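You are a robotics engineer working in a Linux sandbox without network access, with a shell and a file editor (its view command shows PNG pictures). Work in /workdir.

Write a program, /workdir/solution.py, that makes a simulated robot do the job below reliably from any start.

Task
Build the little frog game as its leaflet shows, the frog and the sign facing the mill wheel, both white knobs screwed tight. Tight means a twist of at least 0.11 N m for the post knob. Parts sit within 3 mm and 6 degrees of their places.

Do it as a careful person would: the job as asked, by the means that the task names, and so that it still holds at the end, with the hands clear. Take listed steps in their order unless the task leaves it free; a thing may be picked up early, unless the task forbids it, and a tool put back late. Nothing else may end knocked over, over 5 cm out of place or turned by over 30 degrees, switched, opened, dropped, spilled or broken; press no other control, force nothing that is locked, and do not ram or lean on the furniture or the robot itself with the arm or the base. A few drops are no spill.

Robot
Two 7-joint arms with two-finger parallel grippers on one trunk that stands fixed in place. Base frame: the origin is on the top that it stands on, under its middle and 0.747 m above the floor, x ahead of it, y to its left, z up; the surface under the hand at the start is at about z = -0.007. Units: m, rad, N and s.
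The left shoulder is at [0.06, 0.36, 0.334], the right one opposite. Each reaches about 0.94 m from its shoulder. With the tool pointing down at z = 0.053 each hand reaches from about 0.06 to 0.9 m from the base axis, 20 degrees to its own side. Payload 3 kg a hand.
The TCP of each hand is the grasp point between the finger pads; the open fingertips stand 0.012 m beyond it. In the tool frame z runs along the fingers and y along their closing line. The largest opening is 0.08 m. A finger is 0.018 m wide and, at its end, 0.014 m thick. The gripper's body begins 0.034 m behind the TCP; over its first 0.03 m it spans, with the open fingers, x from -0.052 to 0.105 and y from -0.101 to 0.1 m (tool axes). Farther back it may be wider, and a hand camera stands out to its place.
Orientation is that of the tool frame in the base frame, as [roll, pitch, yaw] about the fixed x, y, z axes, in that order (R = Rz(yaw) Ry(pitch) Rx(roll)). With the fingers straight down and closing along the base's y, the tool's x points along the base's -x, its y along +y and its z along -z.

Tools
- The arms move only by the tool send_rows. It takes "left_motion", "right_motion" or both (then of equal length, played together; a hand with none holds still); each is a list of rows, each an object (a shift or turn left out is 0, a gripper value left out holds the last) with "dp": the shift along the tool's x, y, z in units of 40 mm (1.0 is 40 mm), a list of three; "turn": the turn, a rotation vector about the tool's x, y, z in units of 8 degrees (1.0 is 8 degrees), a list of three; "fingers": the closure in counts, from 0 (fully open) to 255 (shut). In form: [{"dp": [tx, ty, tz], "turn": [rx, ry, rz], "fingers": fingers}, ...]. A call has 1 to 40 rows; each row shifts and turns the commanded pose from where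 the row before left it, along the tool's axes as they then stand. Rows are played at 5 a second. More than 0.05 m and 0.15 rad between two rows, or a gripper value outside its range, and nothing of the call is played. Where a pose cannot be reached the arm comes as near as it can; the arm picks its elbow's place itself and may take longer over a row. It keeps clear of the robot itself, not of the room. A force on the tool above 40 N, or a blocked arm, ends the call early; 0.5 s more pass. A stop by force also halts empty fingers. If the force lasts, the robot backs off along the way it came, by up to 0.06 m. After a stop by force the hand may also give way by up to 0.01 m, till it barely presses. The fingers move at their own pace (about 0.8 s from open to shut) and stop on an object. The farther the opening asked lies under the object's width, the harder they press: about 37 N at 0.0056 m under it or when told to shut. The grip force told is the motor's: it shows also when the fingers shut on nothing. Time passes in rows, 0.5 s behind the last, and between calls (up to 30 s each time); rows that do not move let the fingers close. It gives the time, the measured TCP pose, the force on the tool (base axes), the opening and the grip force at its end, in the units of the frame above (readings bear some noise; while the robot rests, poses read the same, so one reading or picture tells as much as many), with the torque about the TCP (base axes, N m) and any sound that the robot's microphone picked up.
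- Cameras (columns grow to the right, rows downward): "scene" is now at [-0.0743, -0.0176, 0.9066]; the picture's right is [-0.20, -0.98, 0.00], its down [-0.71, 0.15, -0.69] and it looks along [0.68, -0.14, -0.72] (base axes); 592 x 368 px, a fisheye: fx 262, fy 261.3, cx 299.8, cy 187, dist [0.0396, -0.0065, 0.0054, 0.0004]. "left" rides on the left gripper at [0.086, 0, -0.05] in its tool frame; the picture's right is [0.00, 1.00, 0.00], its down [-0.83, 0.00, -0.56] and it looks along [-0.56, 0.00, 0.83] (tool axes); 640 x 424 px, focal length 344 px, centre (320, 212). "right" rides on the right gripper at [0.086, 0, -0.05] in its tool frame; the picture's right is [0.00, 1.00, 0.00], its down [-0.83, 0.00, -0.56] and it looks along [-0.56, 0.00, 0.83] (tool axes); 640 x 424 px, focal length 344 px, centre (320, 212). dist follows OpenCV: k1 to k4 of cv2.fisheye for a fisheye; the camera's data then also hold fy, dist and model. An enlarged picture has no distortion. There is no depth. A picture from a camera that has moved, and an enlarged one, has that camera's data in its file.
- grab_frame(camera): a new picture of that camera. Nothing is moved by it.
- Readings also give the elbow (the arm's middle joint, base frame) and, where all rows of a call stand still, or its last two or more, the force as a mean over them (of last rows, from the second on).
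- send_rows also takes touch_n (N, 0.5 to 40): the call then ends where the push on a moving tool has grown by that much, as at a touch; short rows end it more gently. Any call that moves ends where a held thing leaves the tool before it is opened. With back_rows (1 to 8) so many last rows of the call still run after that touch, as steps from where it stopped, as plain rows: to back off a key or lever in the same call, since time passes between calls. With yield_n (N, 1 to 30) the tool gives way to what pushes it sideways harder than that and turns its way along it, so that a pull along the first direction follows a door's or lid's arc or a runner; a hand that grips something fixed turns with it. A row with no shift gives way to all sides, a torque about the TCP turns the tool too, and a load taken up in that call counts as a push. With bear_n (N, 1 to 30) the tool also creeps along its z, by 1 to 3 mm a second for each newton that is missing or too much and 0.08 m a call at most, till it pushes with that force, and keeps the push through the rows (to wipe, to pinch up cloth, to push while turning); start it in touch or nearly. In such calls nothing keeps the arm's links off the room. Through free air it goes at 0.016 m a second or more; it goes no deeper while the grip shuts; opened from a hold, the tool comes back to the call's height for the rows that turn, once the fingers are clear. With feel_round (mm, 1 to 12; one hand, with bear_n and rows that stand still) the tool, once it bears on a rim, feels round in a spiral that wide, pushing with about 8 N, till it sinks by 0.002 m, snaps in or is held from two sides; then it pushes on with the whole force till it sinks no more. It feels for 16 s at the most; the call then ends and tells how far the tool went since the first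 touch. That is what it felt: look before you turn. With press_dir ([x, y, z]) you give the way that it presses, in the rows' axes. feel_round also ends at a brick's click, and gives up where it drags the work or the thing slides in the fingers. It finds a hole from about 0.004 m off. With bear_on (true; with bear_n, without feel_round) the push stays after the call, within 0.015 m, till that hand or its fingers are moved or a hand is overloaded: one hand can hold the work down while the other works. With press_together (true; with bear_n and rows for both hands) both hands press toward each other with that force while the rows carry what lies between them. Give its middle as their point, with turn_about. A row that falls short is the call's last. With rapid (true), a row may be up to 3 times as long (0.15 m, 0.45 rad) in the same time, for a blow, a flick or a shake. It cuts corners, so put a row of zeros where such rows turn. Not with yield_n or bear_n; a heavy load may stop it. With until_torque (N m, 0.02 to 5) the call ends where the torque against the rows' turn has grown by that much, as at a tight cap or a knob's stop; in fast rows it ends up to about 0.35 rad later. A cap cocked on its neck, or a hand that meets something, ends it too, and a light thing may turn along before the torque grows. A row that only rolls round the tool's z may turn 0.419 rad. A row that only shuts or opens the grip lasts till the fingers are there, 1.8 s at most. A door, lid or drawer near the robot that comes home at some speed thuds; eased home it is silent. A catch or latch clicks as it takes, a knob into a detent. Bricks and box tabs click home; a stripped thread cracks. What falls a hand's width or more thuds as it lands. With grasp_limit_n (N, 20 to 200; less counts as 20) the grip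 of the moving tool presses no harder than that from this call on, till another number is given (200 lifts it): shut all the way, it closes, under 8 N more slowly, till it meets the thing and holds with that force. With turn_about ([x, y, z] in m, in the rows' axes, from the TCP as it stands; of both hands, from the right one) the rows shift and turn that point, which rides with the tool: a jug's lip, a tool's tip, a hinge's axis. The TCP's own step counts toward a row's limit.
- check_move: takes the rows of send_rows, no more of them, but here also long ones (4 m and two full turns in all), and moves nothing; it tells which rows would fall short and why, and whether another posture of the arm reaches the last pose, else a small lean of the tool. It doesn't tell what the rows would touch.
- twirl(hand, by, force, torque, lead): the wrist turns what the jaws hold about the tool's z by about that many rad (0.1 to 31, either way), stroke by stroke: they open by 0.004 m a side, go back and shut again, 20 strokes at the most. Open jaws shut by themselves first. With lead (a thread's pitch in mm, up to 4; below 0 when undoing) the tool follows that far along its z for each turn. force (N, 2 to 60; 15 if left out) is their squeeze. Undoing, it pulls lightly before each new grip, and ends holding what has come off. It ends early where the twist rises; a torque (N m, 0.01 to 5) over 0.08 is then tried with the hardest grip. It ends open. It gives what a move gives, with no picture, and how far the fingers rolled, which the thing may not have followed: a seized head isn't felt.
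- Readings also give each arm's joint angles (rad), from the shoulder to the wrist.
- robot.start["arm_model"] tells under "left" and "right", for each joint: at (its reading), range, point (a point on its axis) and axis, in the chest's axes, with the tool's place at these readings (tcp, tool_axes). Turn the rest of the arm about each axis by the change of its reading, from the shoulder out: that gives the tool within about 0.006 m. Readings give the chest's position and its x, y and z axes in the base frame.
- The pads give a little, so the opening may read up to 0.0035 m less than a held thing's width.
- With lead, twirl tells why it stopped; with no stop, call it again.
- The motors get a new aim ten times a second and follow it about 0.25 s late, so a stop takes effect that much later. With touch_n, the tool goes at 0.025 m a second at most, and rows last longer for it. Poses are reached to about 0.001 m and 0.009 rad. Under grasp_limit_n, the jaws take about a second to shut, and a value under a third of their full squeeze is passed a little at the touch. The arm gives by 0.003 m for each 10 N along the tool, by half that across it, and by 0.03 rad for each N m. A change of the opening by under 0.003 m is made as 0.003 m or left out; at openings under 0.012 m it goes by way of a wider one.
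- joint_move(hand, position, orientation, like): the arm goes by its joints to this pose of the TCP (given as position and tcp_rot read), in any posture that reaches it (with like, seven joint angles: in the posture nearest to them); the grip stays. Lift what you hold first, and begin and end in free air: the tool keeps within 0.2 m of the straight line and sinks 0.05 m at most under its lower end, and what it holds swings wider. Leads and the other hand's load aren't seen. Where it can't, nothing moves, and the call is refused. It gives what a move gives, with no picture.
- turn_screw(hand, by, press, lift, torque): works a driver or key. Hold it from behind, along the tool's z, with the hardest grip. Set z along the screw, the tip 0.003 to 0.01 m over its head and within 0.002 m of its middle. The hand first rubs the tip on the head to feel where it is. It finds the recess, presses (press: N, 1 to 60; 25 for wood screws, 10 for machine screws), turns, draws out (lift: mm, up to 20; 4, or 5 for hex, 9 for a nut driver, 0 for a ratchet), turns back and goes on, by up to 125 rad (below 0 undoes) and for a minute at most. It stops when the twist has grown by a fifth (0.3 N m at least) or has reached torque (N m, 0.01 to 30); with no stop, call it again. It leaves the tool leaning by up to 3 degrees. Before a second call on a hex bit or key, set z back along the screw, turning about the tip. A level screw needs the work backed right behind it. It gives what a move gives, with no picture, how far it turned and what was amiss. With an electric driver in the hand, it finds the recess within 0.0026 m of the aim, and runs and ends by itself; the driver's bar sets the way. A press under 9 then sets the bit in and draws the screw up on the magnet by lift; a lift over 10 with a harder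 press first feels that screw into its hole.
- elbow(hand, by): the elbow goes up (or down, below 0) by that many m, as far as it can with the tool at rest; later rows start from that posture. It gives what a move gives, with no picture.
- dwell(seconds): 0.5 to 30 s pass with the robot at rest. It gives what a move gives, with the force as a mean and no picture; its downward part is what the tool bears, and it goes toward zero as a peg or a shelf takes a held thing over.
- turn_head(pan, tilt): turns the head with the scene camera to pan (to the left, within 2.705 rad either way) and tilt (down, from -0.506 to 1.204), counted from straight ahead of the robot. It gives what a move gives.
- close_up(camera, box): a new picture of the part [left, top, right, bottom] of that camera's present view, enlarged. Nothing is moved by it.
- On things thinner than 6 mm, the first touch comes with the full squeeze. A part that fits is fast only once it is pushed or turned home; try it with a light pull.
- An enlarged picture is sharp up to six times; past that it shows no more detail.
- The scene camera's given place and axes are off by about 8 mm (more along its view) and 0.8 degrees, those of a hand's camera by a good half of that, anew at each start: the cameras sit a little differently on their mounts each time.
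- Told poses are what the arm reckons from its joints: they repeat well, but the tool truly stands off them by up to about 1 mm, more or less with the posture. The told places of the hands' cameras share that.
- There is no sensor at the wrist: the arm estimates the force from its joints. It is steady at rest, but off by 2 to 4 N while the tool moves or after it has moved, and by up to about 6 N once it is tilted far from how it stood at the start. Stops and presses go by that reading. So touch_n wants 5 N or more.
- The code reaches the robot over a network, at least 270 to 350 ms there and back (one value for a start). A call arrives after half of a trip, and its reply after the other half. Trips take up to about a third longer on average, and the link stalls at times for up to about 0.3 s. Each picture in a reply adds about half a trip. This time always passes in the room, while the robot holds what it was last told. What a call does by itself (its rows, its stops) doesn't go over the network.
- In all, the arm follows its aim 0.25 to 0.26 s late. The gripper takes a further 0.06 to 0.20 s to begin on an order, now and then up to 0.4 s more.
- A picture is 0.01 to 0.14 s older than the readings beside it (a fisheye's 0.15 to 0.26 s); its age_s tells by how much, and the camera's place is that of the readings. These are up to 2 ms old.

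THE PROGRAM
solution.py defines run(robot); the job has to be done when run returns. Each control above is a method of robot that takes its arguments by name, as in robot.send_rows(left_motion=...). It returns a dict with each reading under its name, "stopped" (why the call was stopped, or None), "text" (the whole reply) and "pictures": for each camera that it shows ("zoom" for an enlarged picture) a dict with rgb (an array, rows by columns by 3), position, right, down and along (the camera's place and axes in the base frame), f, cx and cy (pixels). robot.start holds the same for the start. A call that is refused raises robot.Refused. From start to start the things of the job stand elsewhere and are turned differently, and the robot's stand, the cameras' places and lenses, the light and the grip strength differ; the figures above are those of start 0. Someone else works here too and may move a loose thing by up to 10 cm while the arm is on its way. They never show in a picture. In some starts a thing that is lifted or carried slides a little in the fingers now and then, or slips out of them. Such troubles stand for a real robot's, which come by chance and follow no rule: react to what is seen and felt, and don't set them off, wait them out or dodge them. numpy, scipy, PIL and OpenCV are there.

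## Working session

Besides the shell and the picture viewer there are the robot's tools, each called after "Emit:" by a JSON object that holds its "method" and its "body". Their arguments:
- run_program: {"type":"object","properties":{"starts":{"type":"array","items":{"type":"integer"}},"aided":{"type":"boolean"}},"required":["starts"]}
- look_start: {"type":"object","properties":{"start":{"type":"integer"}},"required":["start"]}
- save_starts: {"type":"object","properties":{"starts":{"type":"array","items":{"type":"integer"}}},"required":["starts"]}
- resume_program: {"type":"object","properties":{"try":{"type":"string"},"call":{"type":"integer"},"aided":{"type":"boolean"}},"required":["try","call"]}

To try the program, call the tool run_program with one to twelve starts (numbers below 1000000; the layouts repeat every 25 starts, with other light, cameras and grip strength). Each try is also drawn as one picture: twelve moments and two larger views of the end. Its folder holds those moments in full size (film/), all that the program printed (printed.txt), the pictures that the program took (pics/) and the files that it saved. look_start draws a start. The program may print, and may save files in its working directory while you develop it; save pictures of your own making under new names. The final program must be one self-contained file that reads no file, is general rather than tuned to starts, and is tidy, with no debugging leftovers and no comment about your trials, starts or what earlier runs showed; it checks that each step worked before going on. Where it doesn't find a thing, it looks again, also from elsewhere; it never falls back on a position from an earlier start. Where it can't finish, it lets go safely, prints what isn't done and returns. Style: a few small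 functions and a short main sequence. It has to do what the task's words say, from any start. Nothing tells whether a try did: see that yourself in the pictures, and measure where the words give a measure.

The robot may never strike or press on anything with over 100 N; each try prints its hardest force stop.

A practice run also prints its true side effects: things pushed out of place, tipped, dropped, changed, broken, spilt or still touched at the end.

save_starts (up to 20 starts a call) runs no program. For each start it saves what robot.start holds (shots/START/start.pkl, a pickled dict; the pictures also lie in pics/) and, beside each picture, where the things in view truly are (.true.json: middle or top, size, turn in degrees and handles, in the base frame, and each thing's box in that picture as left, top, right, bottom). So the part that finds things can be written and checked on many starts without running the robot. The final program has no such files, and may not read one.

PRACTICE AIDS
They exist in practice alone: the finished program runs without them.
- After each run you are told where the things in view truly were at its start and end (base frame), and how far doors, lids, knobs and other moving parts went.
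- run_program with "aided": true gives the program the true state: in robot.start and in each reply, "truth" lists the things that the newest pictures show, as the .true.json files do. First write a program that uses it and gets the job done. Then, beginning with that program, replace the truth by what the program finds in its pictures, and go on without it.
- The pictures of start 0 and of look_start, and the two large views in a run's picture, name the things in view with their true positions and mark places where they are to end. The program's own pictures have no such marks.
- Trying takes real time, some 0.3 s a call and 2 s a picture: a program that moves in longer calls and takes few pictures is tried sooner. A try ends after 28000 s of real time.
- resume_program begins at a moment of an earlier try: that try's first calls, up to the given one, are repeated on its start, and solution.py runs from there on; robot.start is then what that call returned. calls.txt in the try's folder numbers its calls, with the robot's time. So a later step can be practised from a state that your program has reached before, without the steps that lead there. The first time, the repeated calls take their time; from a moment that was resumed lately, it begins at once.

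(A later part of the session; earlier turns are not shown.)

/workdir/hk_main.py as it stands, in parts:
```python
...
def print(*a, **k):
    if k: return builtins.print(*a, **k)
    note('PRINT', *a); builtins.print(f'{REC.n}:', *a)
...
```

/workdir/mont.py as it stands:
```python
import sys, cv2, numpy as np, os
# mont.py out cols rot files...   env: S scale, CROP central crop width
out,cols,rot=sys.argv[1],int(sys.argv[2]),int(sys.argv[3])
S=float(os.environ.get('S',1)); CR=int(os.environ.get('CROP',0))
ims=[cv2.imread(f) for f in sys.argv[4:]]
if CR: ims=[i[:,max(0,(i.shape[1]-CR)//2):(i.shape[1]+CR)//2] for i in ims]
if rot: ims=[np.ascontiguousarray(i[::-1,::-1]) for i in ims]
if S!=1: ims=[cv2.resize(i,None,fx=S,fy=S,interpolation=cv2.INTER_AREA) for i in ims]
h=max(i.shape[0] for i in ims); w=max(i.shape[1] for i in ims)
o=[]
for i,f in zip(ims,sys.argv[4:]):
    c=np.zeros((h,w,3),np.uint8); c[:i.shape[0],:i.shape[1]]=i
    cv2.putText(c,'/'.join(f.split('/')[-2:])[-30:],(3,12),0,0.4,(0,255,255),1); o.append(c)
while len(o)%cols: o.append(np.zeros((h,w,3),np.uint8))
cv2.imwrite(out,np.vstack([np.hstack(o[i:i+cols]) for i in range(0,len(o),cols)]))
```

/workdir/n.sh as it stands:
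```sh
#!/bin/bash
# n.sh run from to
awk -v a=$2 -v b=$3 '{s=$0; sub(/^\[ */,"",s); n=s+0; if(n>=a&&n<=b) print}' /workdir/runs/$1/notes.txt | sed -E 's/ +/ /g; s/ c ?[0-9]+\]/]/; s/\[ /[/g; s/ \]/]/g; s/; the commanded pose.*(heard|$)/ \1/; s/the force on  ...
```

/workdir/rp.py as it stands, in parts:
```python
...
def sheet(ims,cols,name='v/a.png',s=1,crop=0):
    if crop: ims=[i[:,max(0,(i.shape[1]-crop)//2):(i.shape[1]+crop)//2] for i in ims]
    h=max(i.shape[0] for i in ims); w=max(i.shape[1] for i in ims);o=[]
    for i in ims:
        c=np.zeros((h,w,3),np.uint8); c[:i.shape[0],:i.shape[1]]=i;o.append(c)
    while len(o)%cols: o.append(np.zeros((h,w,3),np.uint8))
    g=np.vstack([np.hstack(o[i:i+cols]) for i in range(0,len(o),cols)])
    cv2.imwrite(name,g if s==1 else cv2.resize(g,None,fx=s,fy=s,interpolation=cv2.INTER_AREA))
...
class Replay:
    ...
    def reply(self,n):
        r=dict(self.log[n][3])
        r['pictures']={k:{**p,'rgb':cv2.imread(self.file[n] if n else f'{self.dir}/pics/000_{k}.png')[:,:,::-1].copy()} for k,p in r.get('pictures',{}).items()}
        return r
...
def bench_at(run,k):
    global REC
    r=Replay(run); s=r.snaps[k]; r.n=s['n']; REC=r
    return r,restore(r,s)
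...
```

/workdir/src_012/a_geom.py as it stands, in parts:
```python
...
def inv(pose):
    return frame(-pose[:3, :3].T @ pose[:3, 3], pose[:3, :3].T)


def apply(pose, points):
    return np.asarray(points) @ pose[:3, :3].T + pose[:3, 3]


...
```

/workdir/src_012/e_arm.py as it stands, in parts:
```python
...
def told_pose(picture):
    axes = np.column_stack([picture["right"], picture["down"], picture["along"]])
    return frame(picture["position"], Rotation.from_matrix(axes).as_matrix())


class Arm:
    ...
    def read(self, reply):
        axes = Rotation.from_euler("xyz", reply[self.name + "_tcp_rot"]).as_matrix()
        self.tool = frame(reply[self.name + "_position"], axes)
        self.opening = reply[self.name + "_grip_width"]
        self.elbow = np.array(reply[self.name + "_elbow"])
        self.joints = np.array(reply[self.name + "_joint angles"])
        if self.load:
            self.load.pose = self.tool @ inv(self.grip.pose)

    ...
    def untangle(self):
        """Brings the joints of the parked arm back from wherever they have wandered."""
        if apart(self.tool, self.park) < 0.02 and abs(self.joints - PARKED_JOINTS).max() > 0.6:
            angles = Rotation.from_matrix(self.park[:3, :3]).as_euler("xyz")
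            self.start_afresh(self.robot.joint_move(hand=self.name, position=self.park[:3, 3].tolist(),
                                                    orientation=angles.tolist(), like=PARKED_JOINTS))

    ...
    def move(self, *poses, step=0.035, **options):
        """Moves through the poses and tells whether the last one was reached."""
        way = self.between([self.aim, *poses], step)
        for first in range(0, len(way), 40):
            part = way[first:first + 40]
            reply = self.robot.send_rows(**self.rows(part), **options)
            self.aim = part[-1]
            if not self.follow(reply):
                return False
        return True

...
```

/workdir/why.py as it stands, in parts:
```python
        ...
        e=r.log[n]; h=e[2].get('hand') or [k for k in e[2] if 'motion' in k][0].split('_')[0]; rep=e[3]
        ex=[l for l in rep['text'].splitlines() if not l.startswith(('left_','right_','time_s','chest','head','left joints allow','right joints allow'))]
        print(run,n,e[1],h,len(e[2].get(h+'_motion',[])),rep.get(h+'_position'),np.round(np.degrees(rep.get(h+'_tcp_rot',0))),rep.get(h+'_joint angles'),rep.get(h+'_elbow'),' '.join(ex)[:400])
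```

View /workdir/v/a.png

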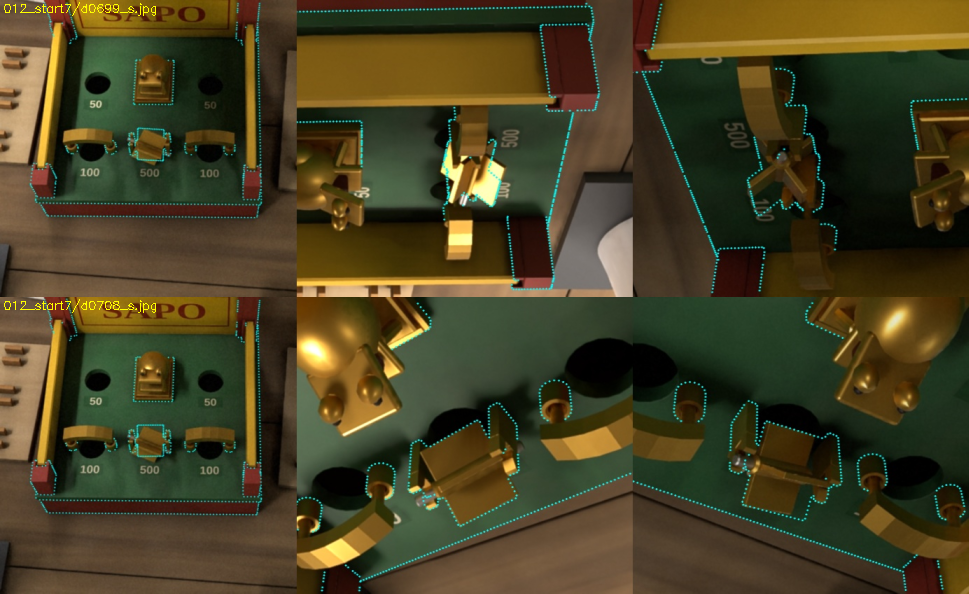

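```bash
cd /workdir && ./n.sh 012_start7 335 472 | grep -v "look\|watch" ; ls runs/012_start7/d0[3-6]*_[s].jpg | tr '\n' ' '; cd runs/012_start7; S=0.55 python ../../mont.py ../../v/a.png 2 0 $(ls d03[6-9]*_[ms].jpg d04[0-7]*_s.jpg d05*_s.jpg| head -8)
```

```text
[335 683s] SNAP 9 mill wheel
[343 683s] TAKE mill wheel left cost 0.9 grip [0. 0. 18.] [180. 0. 0.] lean 16 open 19
[353 713s] held 0.0024
[353 713s] GOAL [267.5 97.8 74.4] [0. -0. 92.8]
[361 724s] meas [0.1 0.7 28.4] [-0.2 0.5 -0.] ch [0.2 0.4 -0.9] [0. 0.5 0.] 0.88 1 
[365 727s] meas [0.6 -0.5 12.6] [-0.2 -0.2 -0.1] ch [-0.2 0.1 0.1] [0. -0.1 -0.] 0.87 1 
[367 732s] lower 5.0 True at [-0. 0.1 5.] [-0.2 -0.1 -0.1] F [0.7, 1.7, -1.5]
[370 732s] meas [0.3 0.1 4.7] [-0.2 -0.6 -0.1] ch [0.4 -0. -0.3] [-0. -0.6 -0.] 0.86 1 
[371 735s] lower -2.0 True at [-0.6 0. -0.] [0.4 -0.3 -0.1] F [-2.4, 1.8, 7.4]
[376 739s] sits mill wheel [0.8 -0.4 -0.3] [13.8 0.6 -0.5] 0.95 3 
[382 761s] SNAP 10 bridge
[394 761s] TAKE bridge left cost 0.9 grip [-0.8 0. 37.9] [180. 15. 180.] lean 15 open 30
[404 794s] held 0.0138
[404 794s] GOAL [270.8 27.9 52.] [-0. 0. -87.2]
[411 804s] meas [1. -0.7 30.2] [-0.1 -0. 0.3] ch [1.3 -0.4 -0.4] [-0.1 -0.2 0.1] 0.85 1 
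[415 807s] meas [1. 0.3 14.4] [-0. -0.1 0.3] ch [0.1 -0.3 -0.7] [-0.1 0.1 0.1] 0.84 1 
[417 812s] lower 7.5 True at [-0. 0.2 7.2] [-0.1 0.1 0.3] F [-0.9, 2.1, -1.6]
[420 812s] meas [0.1 -0. 7.3] [-0.2 -0.1 0.4] ch [0.1 -0.2 0.1] [-0. -0.1 0.] 0.88 1 
[421 816s] stop: row 5 (left hand): TOUCH 
[421 816s] lower -2.0 False at [0. -0.4 0.3] [-0.2 -0.2 -0.2] F [-0.2, 0.5, -0.8]
[426 819s] sits bridge [0.2 -0. 0.4] [0.2 -0.1 -0.1] 0.77 1 
[429 832s] SNAP 11 bridge
[435 832s] TAKE bridge right cost 1.4 grip [-16.2 0. 35.9] [180. -15. 180.] lean 15 open 30
[445 860s] held 0.0138
[445 860s] GOAL [264.1 167.7 52.] [0. -0. 92.8]
[453 870s] meas [2.2 -0.6 30.8] [-0.1 -6.9 -0.1] ch [2.2 -0. -1.9] [-0. -6.9 -0.] 0.95 1 
[457 873s] meas [0.7 -0.1 15.2] [0. -0.7 0.] ch [0.2 0.3 0.3] [0. -0.5 0.] 0.94 1 
[459 877s] lower 7.5 True at [0.2 -0.1 7.7] [0. 0.1 0.] F [0.5, -0.3, -1.8]
[462 877s] meas [0.2 -0.1 7.9] [0. 0.2 0.] ch [0. 0. 0.2] [-0. 0.1 0.] 0.91 1 
[463 881s] lower -2.0 True at [0.3 -0.2 0.6] [0. 0.2 0.1] F [-0.2, -1.6, 2.7]
[468 884s] sits bridge [-0.2 0.1 0.3] [-0.6 -0.2 0.2] 0.95 1 
[472 899s] SNAP 12 side panel
runs/012_start7/d0330_s.jpg runs/012_start7/d0376_s.jpg runs/012_start7/d0426_s.jpg runs/012_start7/d0468_s.jpg runs/012_start7/d0512_s.jpg runs/012_start7/d0583_s.jpg runs/012_start7/d0628_s.jpg runs/012_start7/d0670_s.jpg runs/012_start7/d0696_s.jpg runs/012_start7/d0699_s.jpg 
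```

View /workdir/v/a.png

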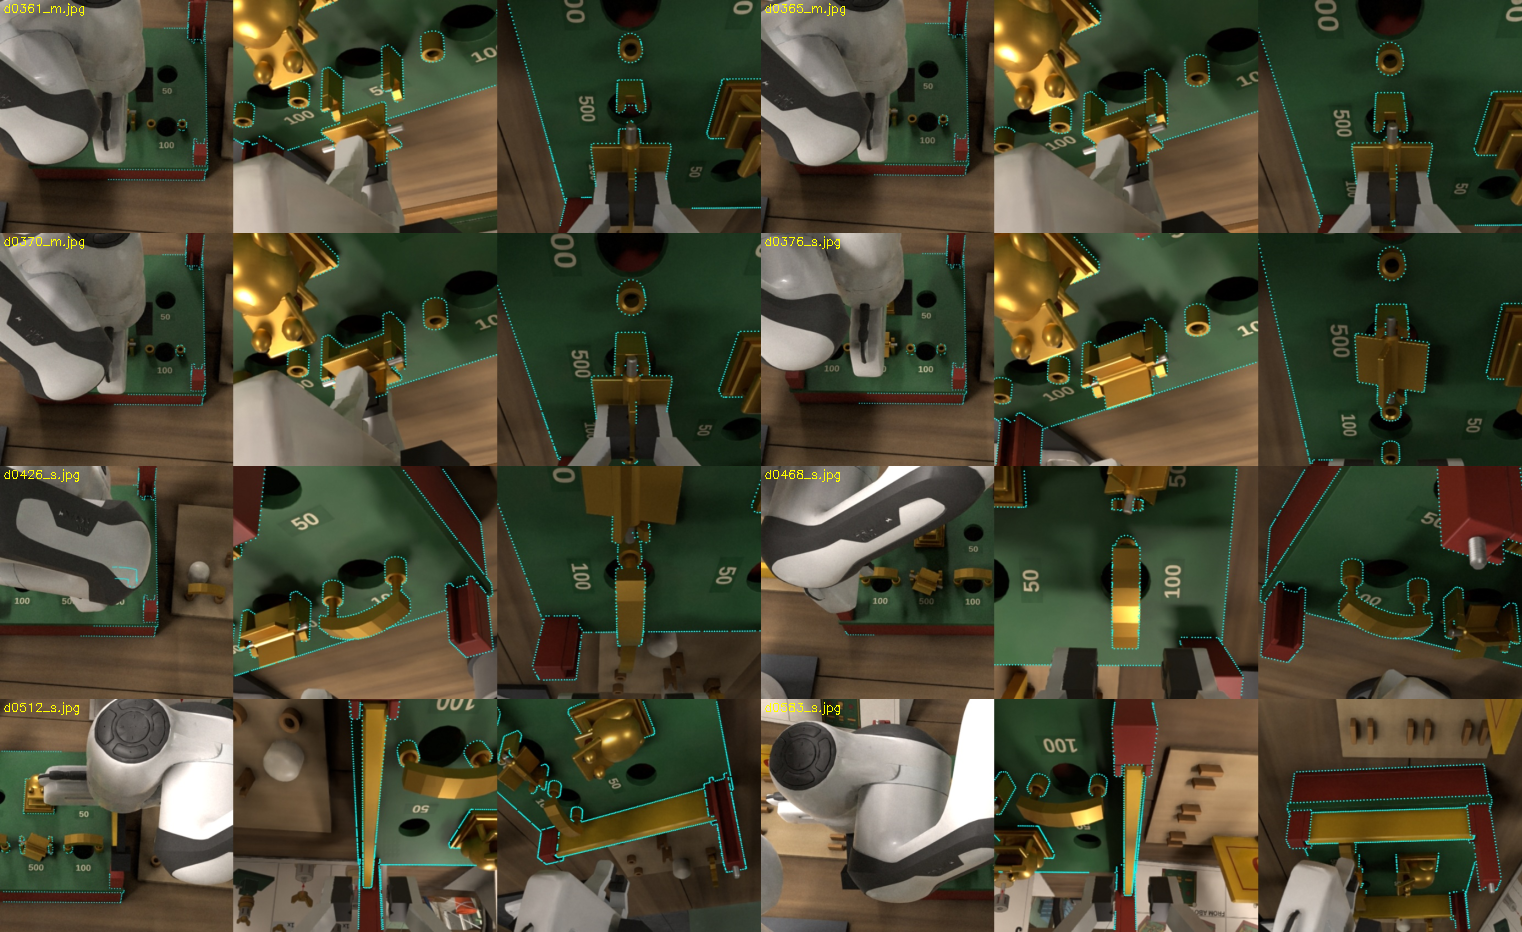

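```bash
cd /workdir && cat > mv.py <<'E'
"""mv.py run a b: the moves between two calls"""
exec(open('rp.py').read())
r=Replay(sys.argv[1])
for n,e in r.log.items():
    if int(sys.argv[2])<=n<=int(sys.argv[3]) and e[1] in('send_rows','elbow','joint_move'):
        rep=e[3]; h=e[2].get('hand') or [k for k in e[2] if 'motion' in k][0].split('_')[0]
        if isinstance(rep,str): print(n,rep); continue
        ex=[l for l in rep['text'].splitlines() if not l.startswith(('left_','right_','time_s','chest','head','left joints allow','right joints allow','stops so'))]
        print(n,h[0],e[1][:5],len(e[2].get(h+'_motion',[])),np.round(rep[h+'_position'],3)*1000,np.round(np.degrees(rep[h+'_tcp_rot'])),np.round(rep[h+'_joint angles'],2),' '.join(ex).replace(h+' hand out of reach, approached as far as the arm can','OOR')[:110])
E
python mv.py 012_start7 426 453 | sed -E 's/ +/ /g'; cat > e1.py <<'E'
exec(open('rp.py').read())
r=Replay('012_start7')
ns=[n for n in r.file if 426<n<454]; print([(n,r.log[n][2].get('camera')) for n in ns])
sheet([cv2.imread(r.file[n]) for n in ns if n in (430,451,452,453)],4,s=0.6)
E
python e1.py
```

```text
427 r send_ 18 [ 379. -600. 441.] [-180. 13. -90.] [-0.67 -0.41 -0.05 2.2 0.15 1.5 -2.31] 
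428 l send_ 21 [378. 600. 441.] [180. 13. 90.] [-0.55 -0.42 -0.15 2.2 0.12 1.5 -2.26] 
429 l send_ 1 [378. 599. 441.] [180. 13. 90.] [-0.55 -0.42 -0.15 2.2 0.12 1.5 -2.26] 
436 r send_ 1 [ 379. -600. 441.] [-180. 13. -90.] [-0.67 -0.42 -0.05 2.2 0.15 1.5 -2.31] 
438 r send_ 19 [276. -98. 142.] [-179. -15. -93.] [-0.36 -0.65 1.46 2.73 0.68 0.88 -1.06] 
439 r elbow 0 [277. -97. 142.] [-179. -15. -93.] [ 0.39 -0.16 0.56 2.77 -0.1 0.72 -0.5 ] OOR: row 1
441 r send_ 5 [ 277. -105. 82.] [180. -23. -92.] [ 0.35 0.13 0.56 2.68 -0.44 0.75 -0.22] 
443 r send_ 12 [ 275. -122. 41.] [180. -23. -92.] [ 0.37 0.26 0.47 2.7 -0.62 0.63 -0.1 ] 
444 r send_ 1 [ 275. -122. 41.] [180. -23. -92.] [ 0.37 0.26 0.47 2.7 -0.62 0.63 -0.1 ] 
445 r send_ 10 [ 275. -122. 86.] [180. -23. -92.] [ 0.34 0.07 0.56 2.74 -0.4 0.71 -0.27] 
446 r send_ 13 [265. 152. 120.] [-180. -15. -87.] [ 0.65 0.52 0.6 2. -0.46 1. -0.09] 
447 r elbow 0 [265. 152. 121.] [-180. -15. -87.] [ 0.76 0.48 0.48 2.01 -0.39 0.98 -0.14] OOR: row 1
449 l send_ 1 [378. 600. 441.] [180. 13. 90.] [-0.55 -0.42 -0.15 2.2 0.12 1.5 -2.26] 
450 l send_ 14 [505. 306. 307.] [180. 28. 30.] [-0.14 -0.02 0.16 2.12 0.25 1.47 -2.69] 
[(453, 'left'), (452, 'right'), (451, 'scene'), (442, 'right'), (440, 'right'), (437, 'scene'), (434, 'right'), (433, 'scene'), (432, 'left'), (431, 'scene'), (430, 'scene')]
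```

View /workdir/v/a.png

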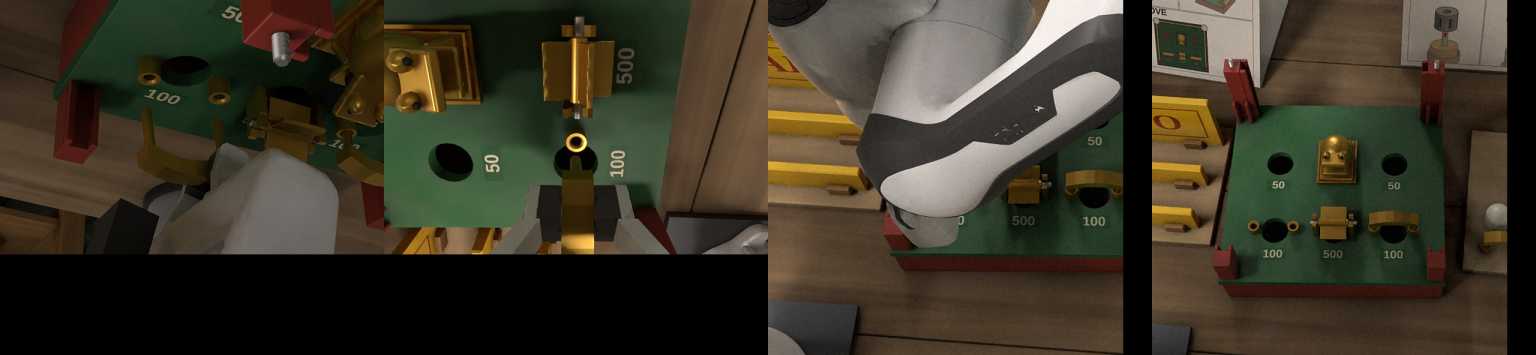

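```bash
cd /workdir && python mv.py 012_start7 454 470 | sed -E 's/ +/ /g'; cat > pp.py <<'E'
"""pp.py run scale cols n..."""
exec(open('rp.py').read())
r=Replay(sys.argv[1])
sheet([cv2.resize(i,None,fx=424/i.shape[0],fy=424/i.shape[0],interpolation=cv2.INTER_AREA) for i in [cv2.imread(r.file[int(n)]) for n in sys.argv[4:]]],int(sys.argv[3]),s=float(sys.argv[2]))
E
python pp.py 012_start7 0.55 3 456 461 467 457 462 468
```

```text
454 r send_ 3 [265. 154. 107.] [180. -22. -87.] [ 0.82 0.57 0.45 1.9 -0.42 1.13 -0.12] 
458 r send_ 1 [265. 154. 105.] [180. -23. -87.] [ 0.82 0.58 0.45 1.88 -0.42 1.14 -0.12] 
459 r send_ 4 [265. 154. 99.] [180. -22. -87.] [ 0.83 0.59 0.44 1.88 -0.42 1.13 -0.11] 
463 r send_ 5 [265. 154. 92.] [180. -22. -87.] [ 0.83 0.61 0.44 1.88 -0.43 1.12 -0.11] 
464 r send_ 1 [265. 154. 92.] [180. -22. -87.] [ 0.83 0.61 0.44 1.88 -0.43 1.12 -0.11] 
465 r send_ 4 [263. 177. 146.] [180. -22. -87.] [ 0.84 0.57 0.47 1.79 -0.39 1.25 -0.13] 
469 l send_ 14 [380. 601. 441.] [180. 13. 90.] [-0.53 -0.42 -0.17 2.19 0.11 1.5 -2.26] 
470 r send_ 26 [ 379. -601. 439.] [-180. 13. -90.] [ 0.27 -0.63 -0.78 2.2 -0.22 1.52 -1.93] 
```

View /workdir/v/a.png

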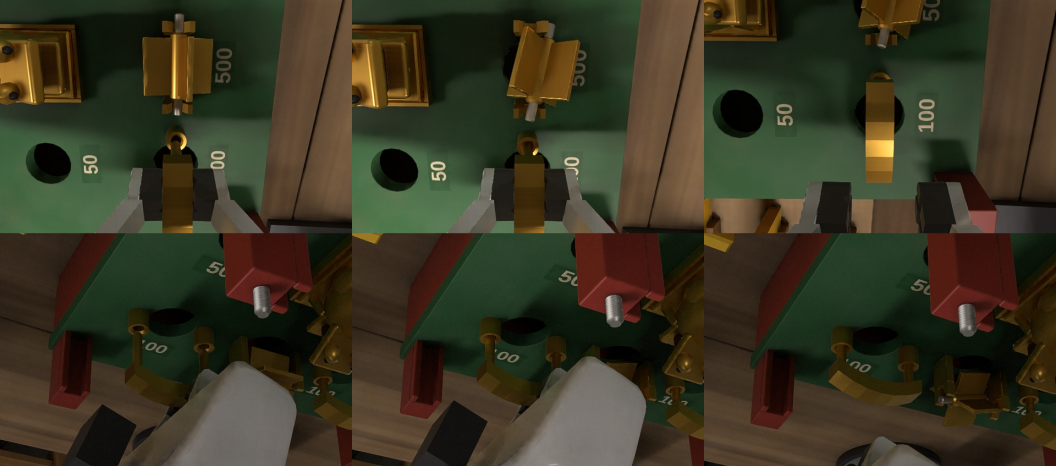

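```bash
cd /workdir && cat > e1.py <<'E'
exec(open('rp.py').read())
ims=[]
for run in sorted(glob.glob('runs/01[12]_*'),key=lambda s:int(s.split('start')[1])):
    r,b=bench_at(run[5:],0); n=min(r.file); p=r.reply(n)['pictures']['scene']; T=told_pose(p)@b.mounts['scene']
    xs,ys=np.meshgrid(np.arange(0.85,-0.1,-0.004),np.arange(0.8,-0.8,-0.004),indexing='ij')
    L=apply(inv(T),np.c_[xs.ravel(),ys.ravel(),np.full(xs.size,b.table)])
    K=np.array([[p['f'],0,p['cx']],[0,p['fy'],p['cy']],[0,0,1.]])
    u=cv2.fisheye.projectPoints(L[None],np.zeros(3),np.zeros(3),K,np.array(p['dist'],float))[0].reshape(*xs.shape,2).astype(np.float32)
    im=np.clip(cv2.remap(p['rgb'][:,:,::-1],u,None,cv2.INTER_LINEAR)*1.4,0,255).astype(np.uint8)
    for y in (-0.5,0.5): cv2.line(im,(int((0.8-y)/0.004),0),(int((0.8-y)/0.004),300),(255,255,0),1)
    for y in (-0.36,0.36): cv2.circle(im,(int((0.8-y)/0.004),int(0.79/0.004)),int(0.33/0.004),(0,255,255),1)
    cv2.putText(im,run.split('start')[1],(3,14),0,0.5,(0,255,255),1); ims.append(im)
sheet(ims,3,s=0.95)
E
python e1.py
```

```text
(no output)
```

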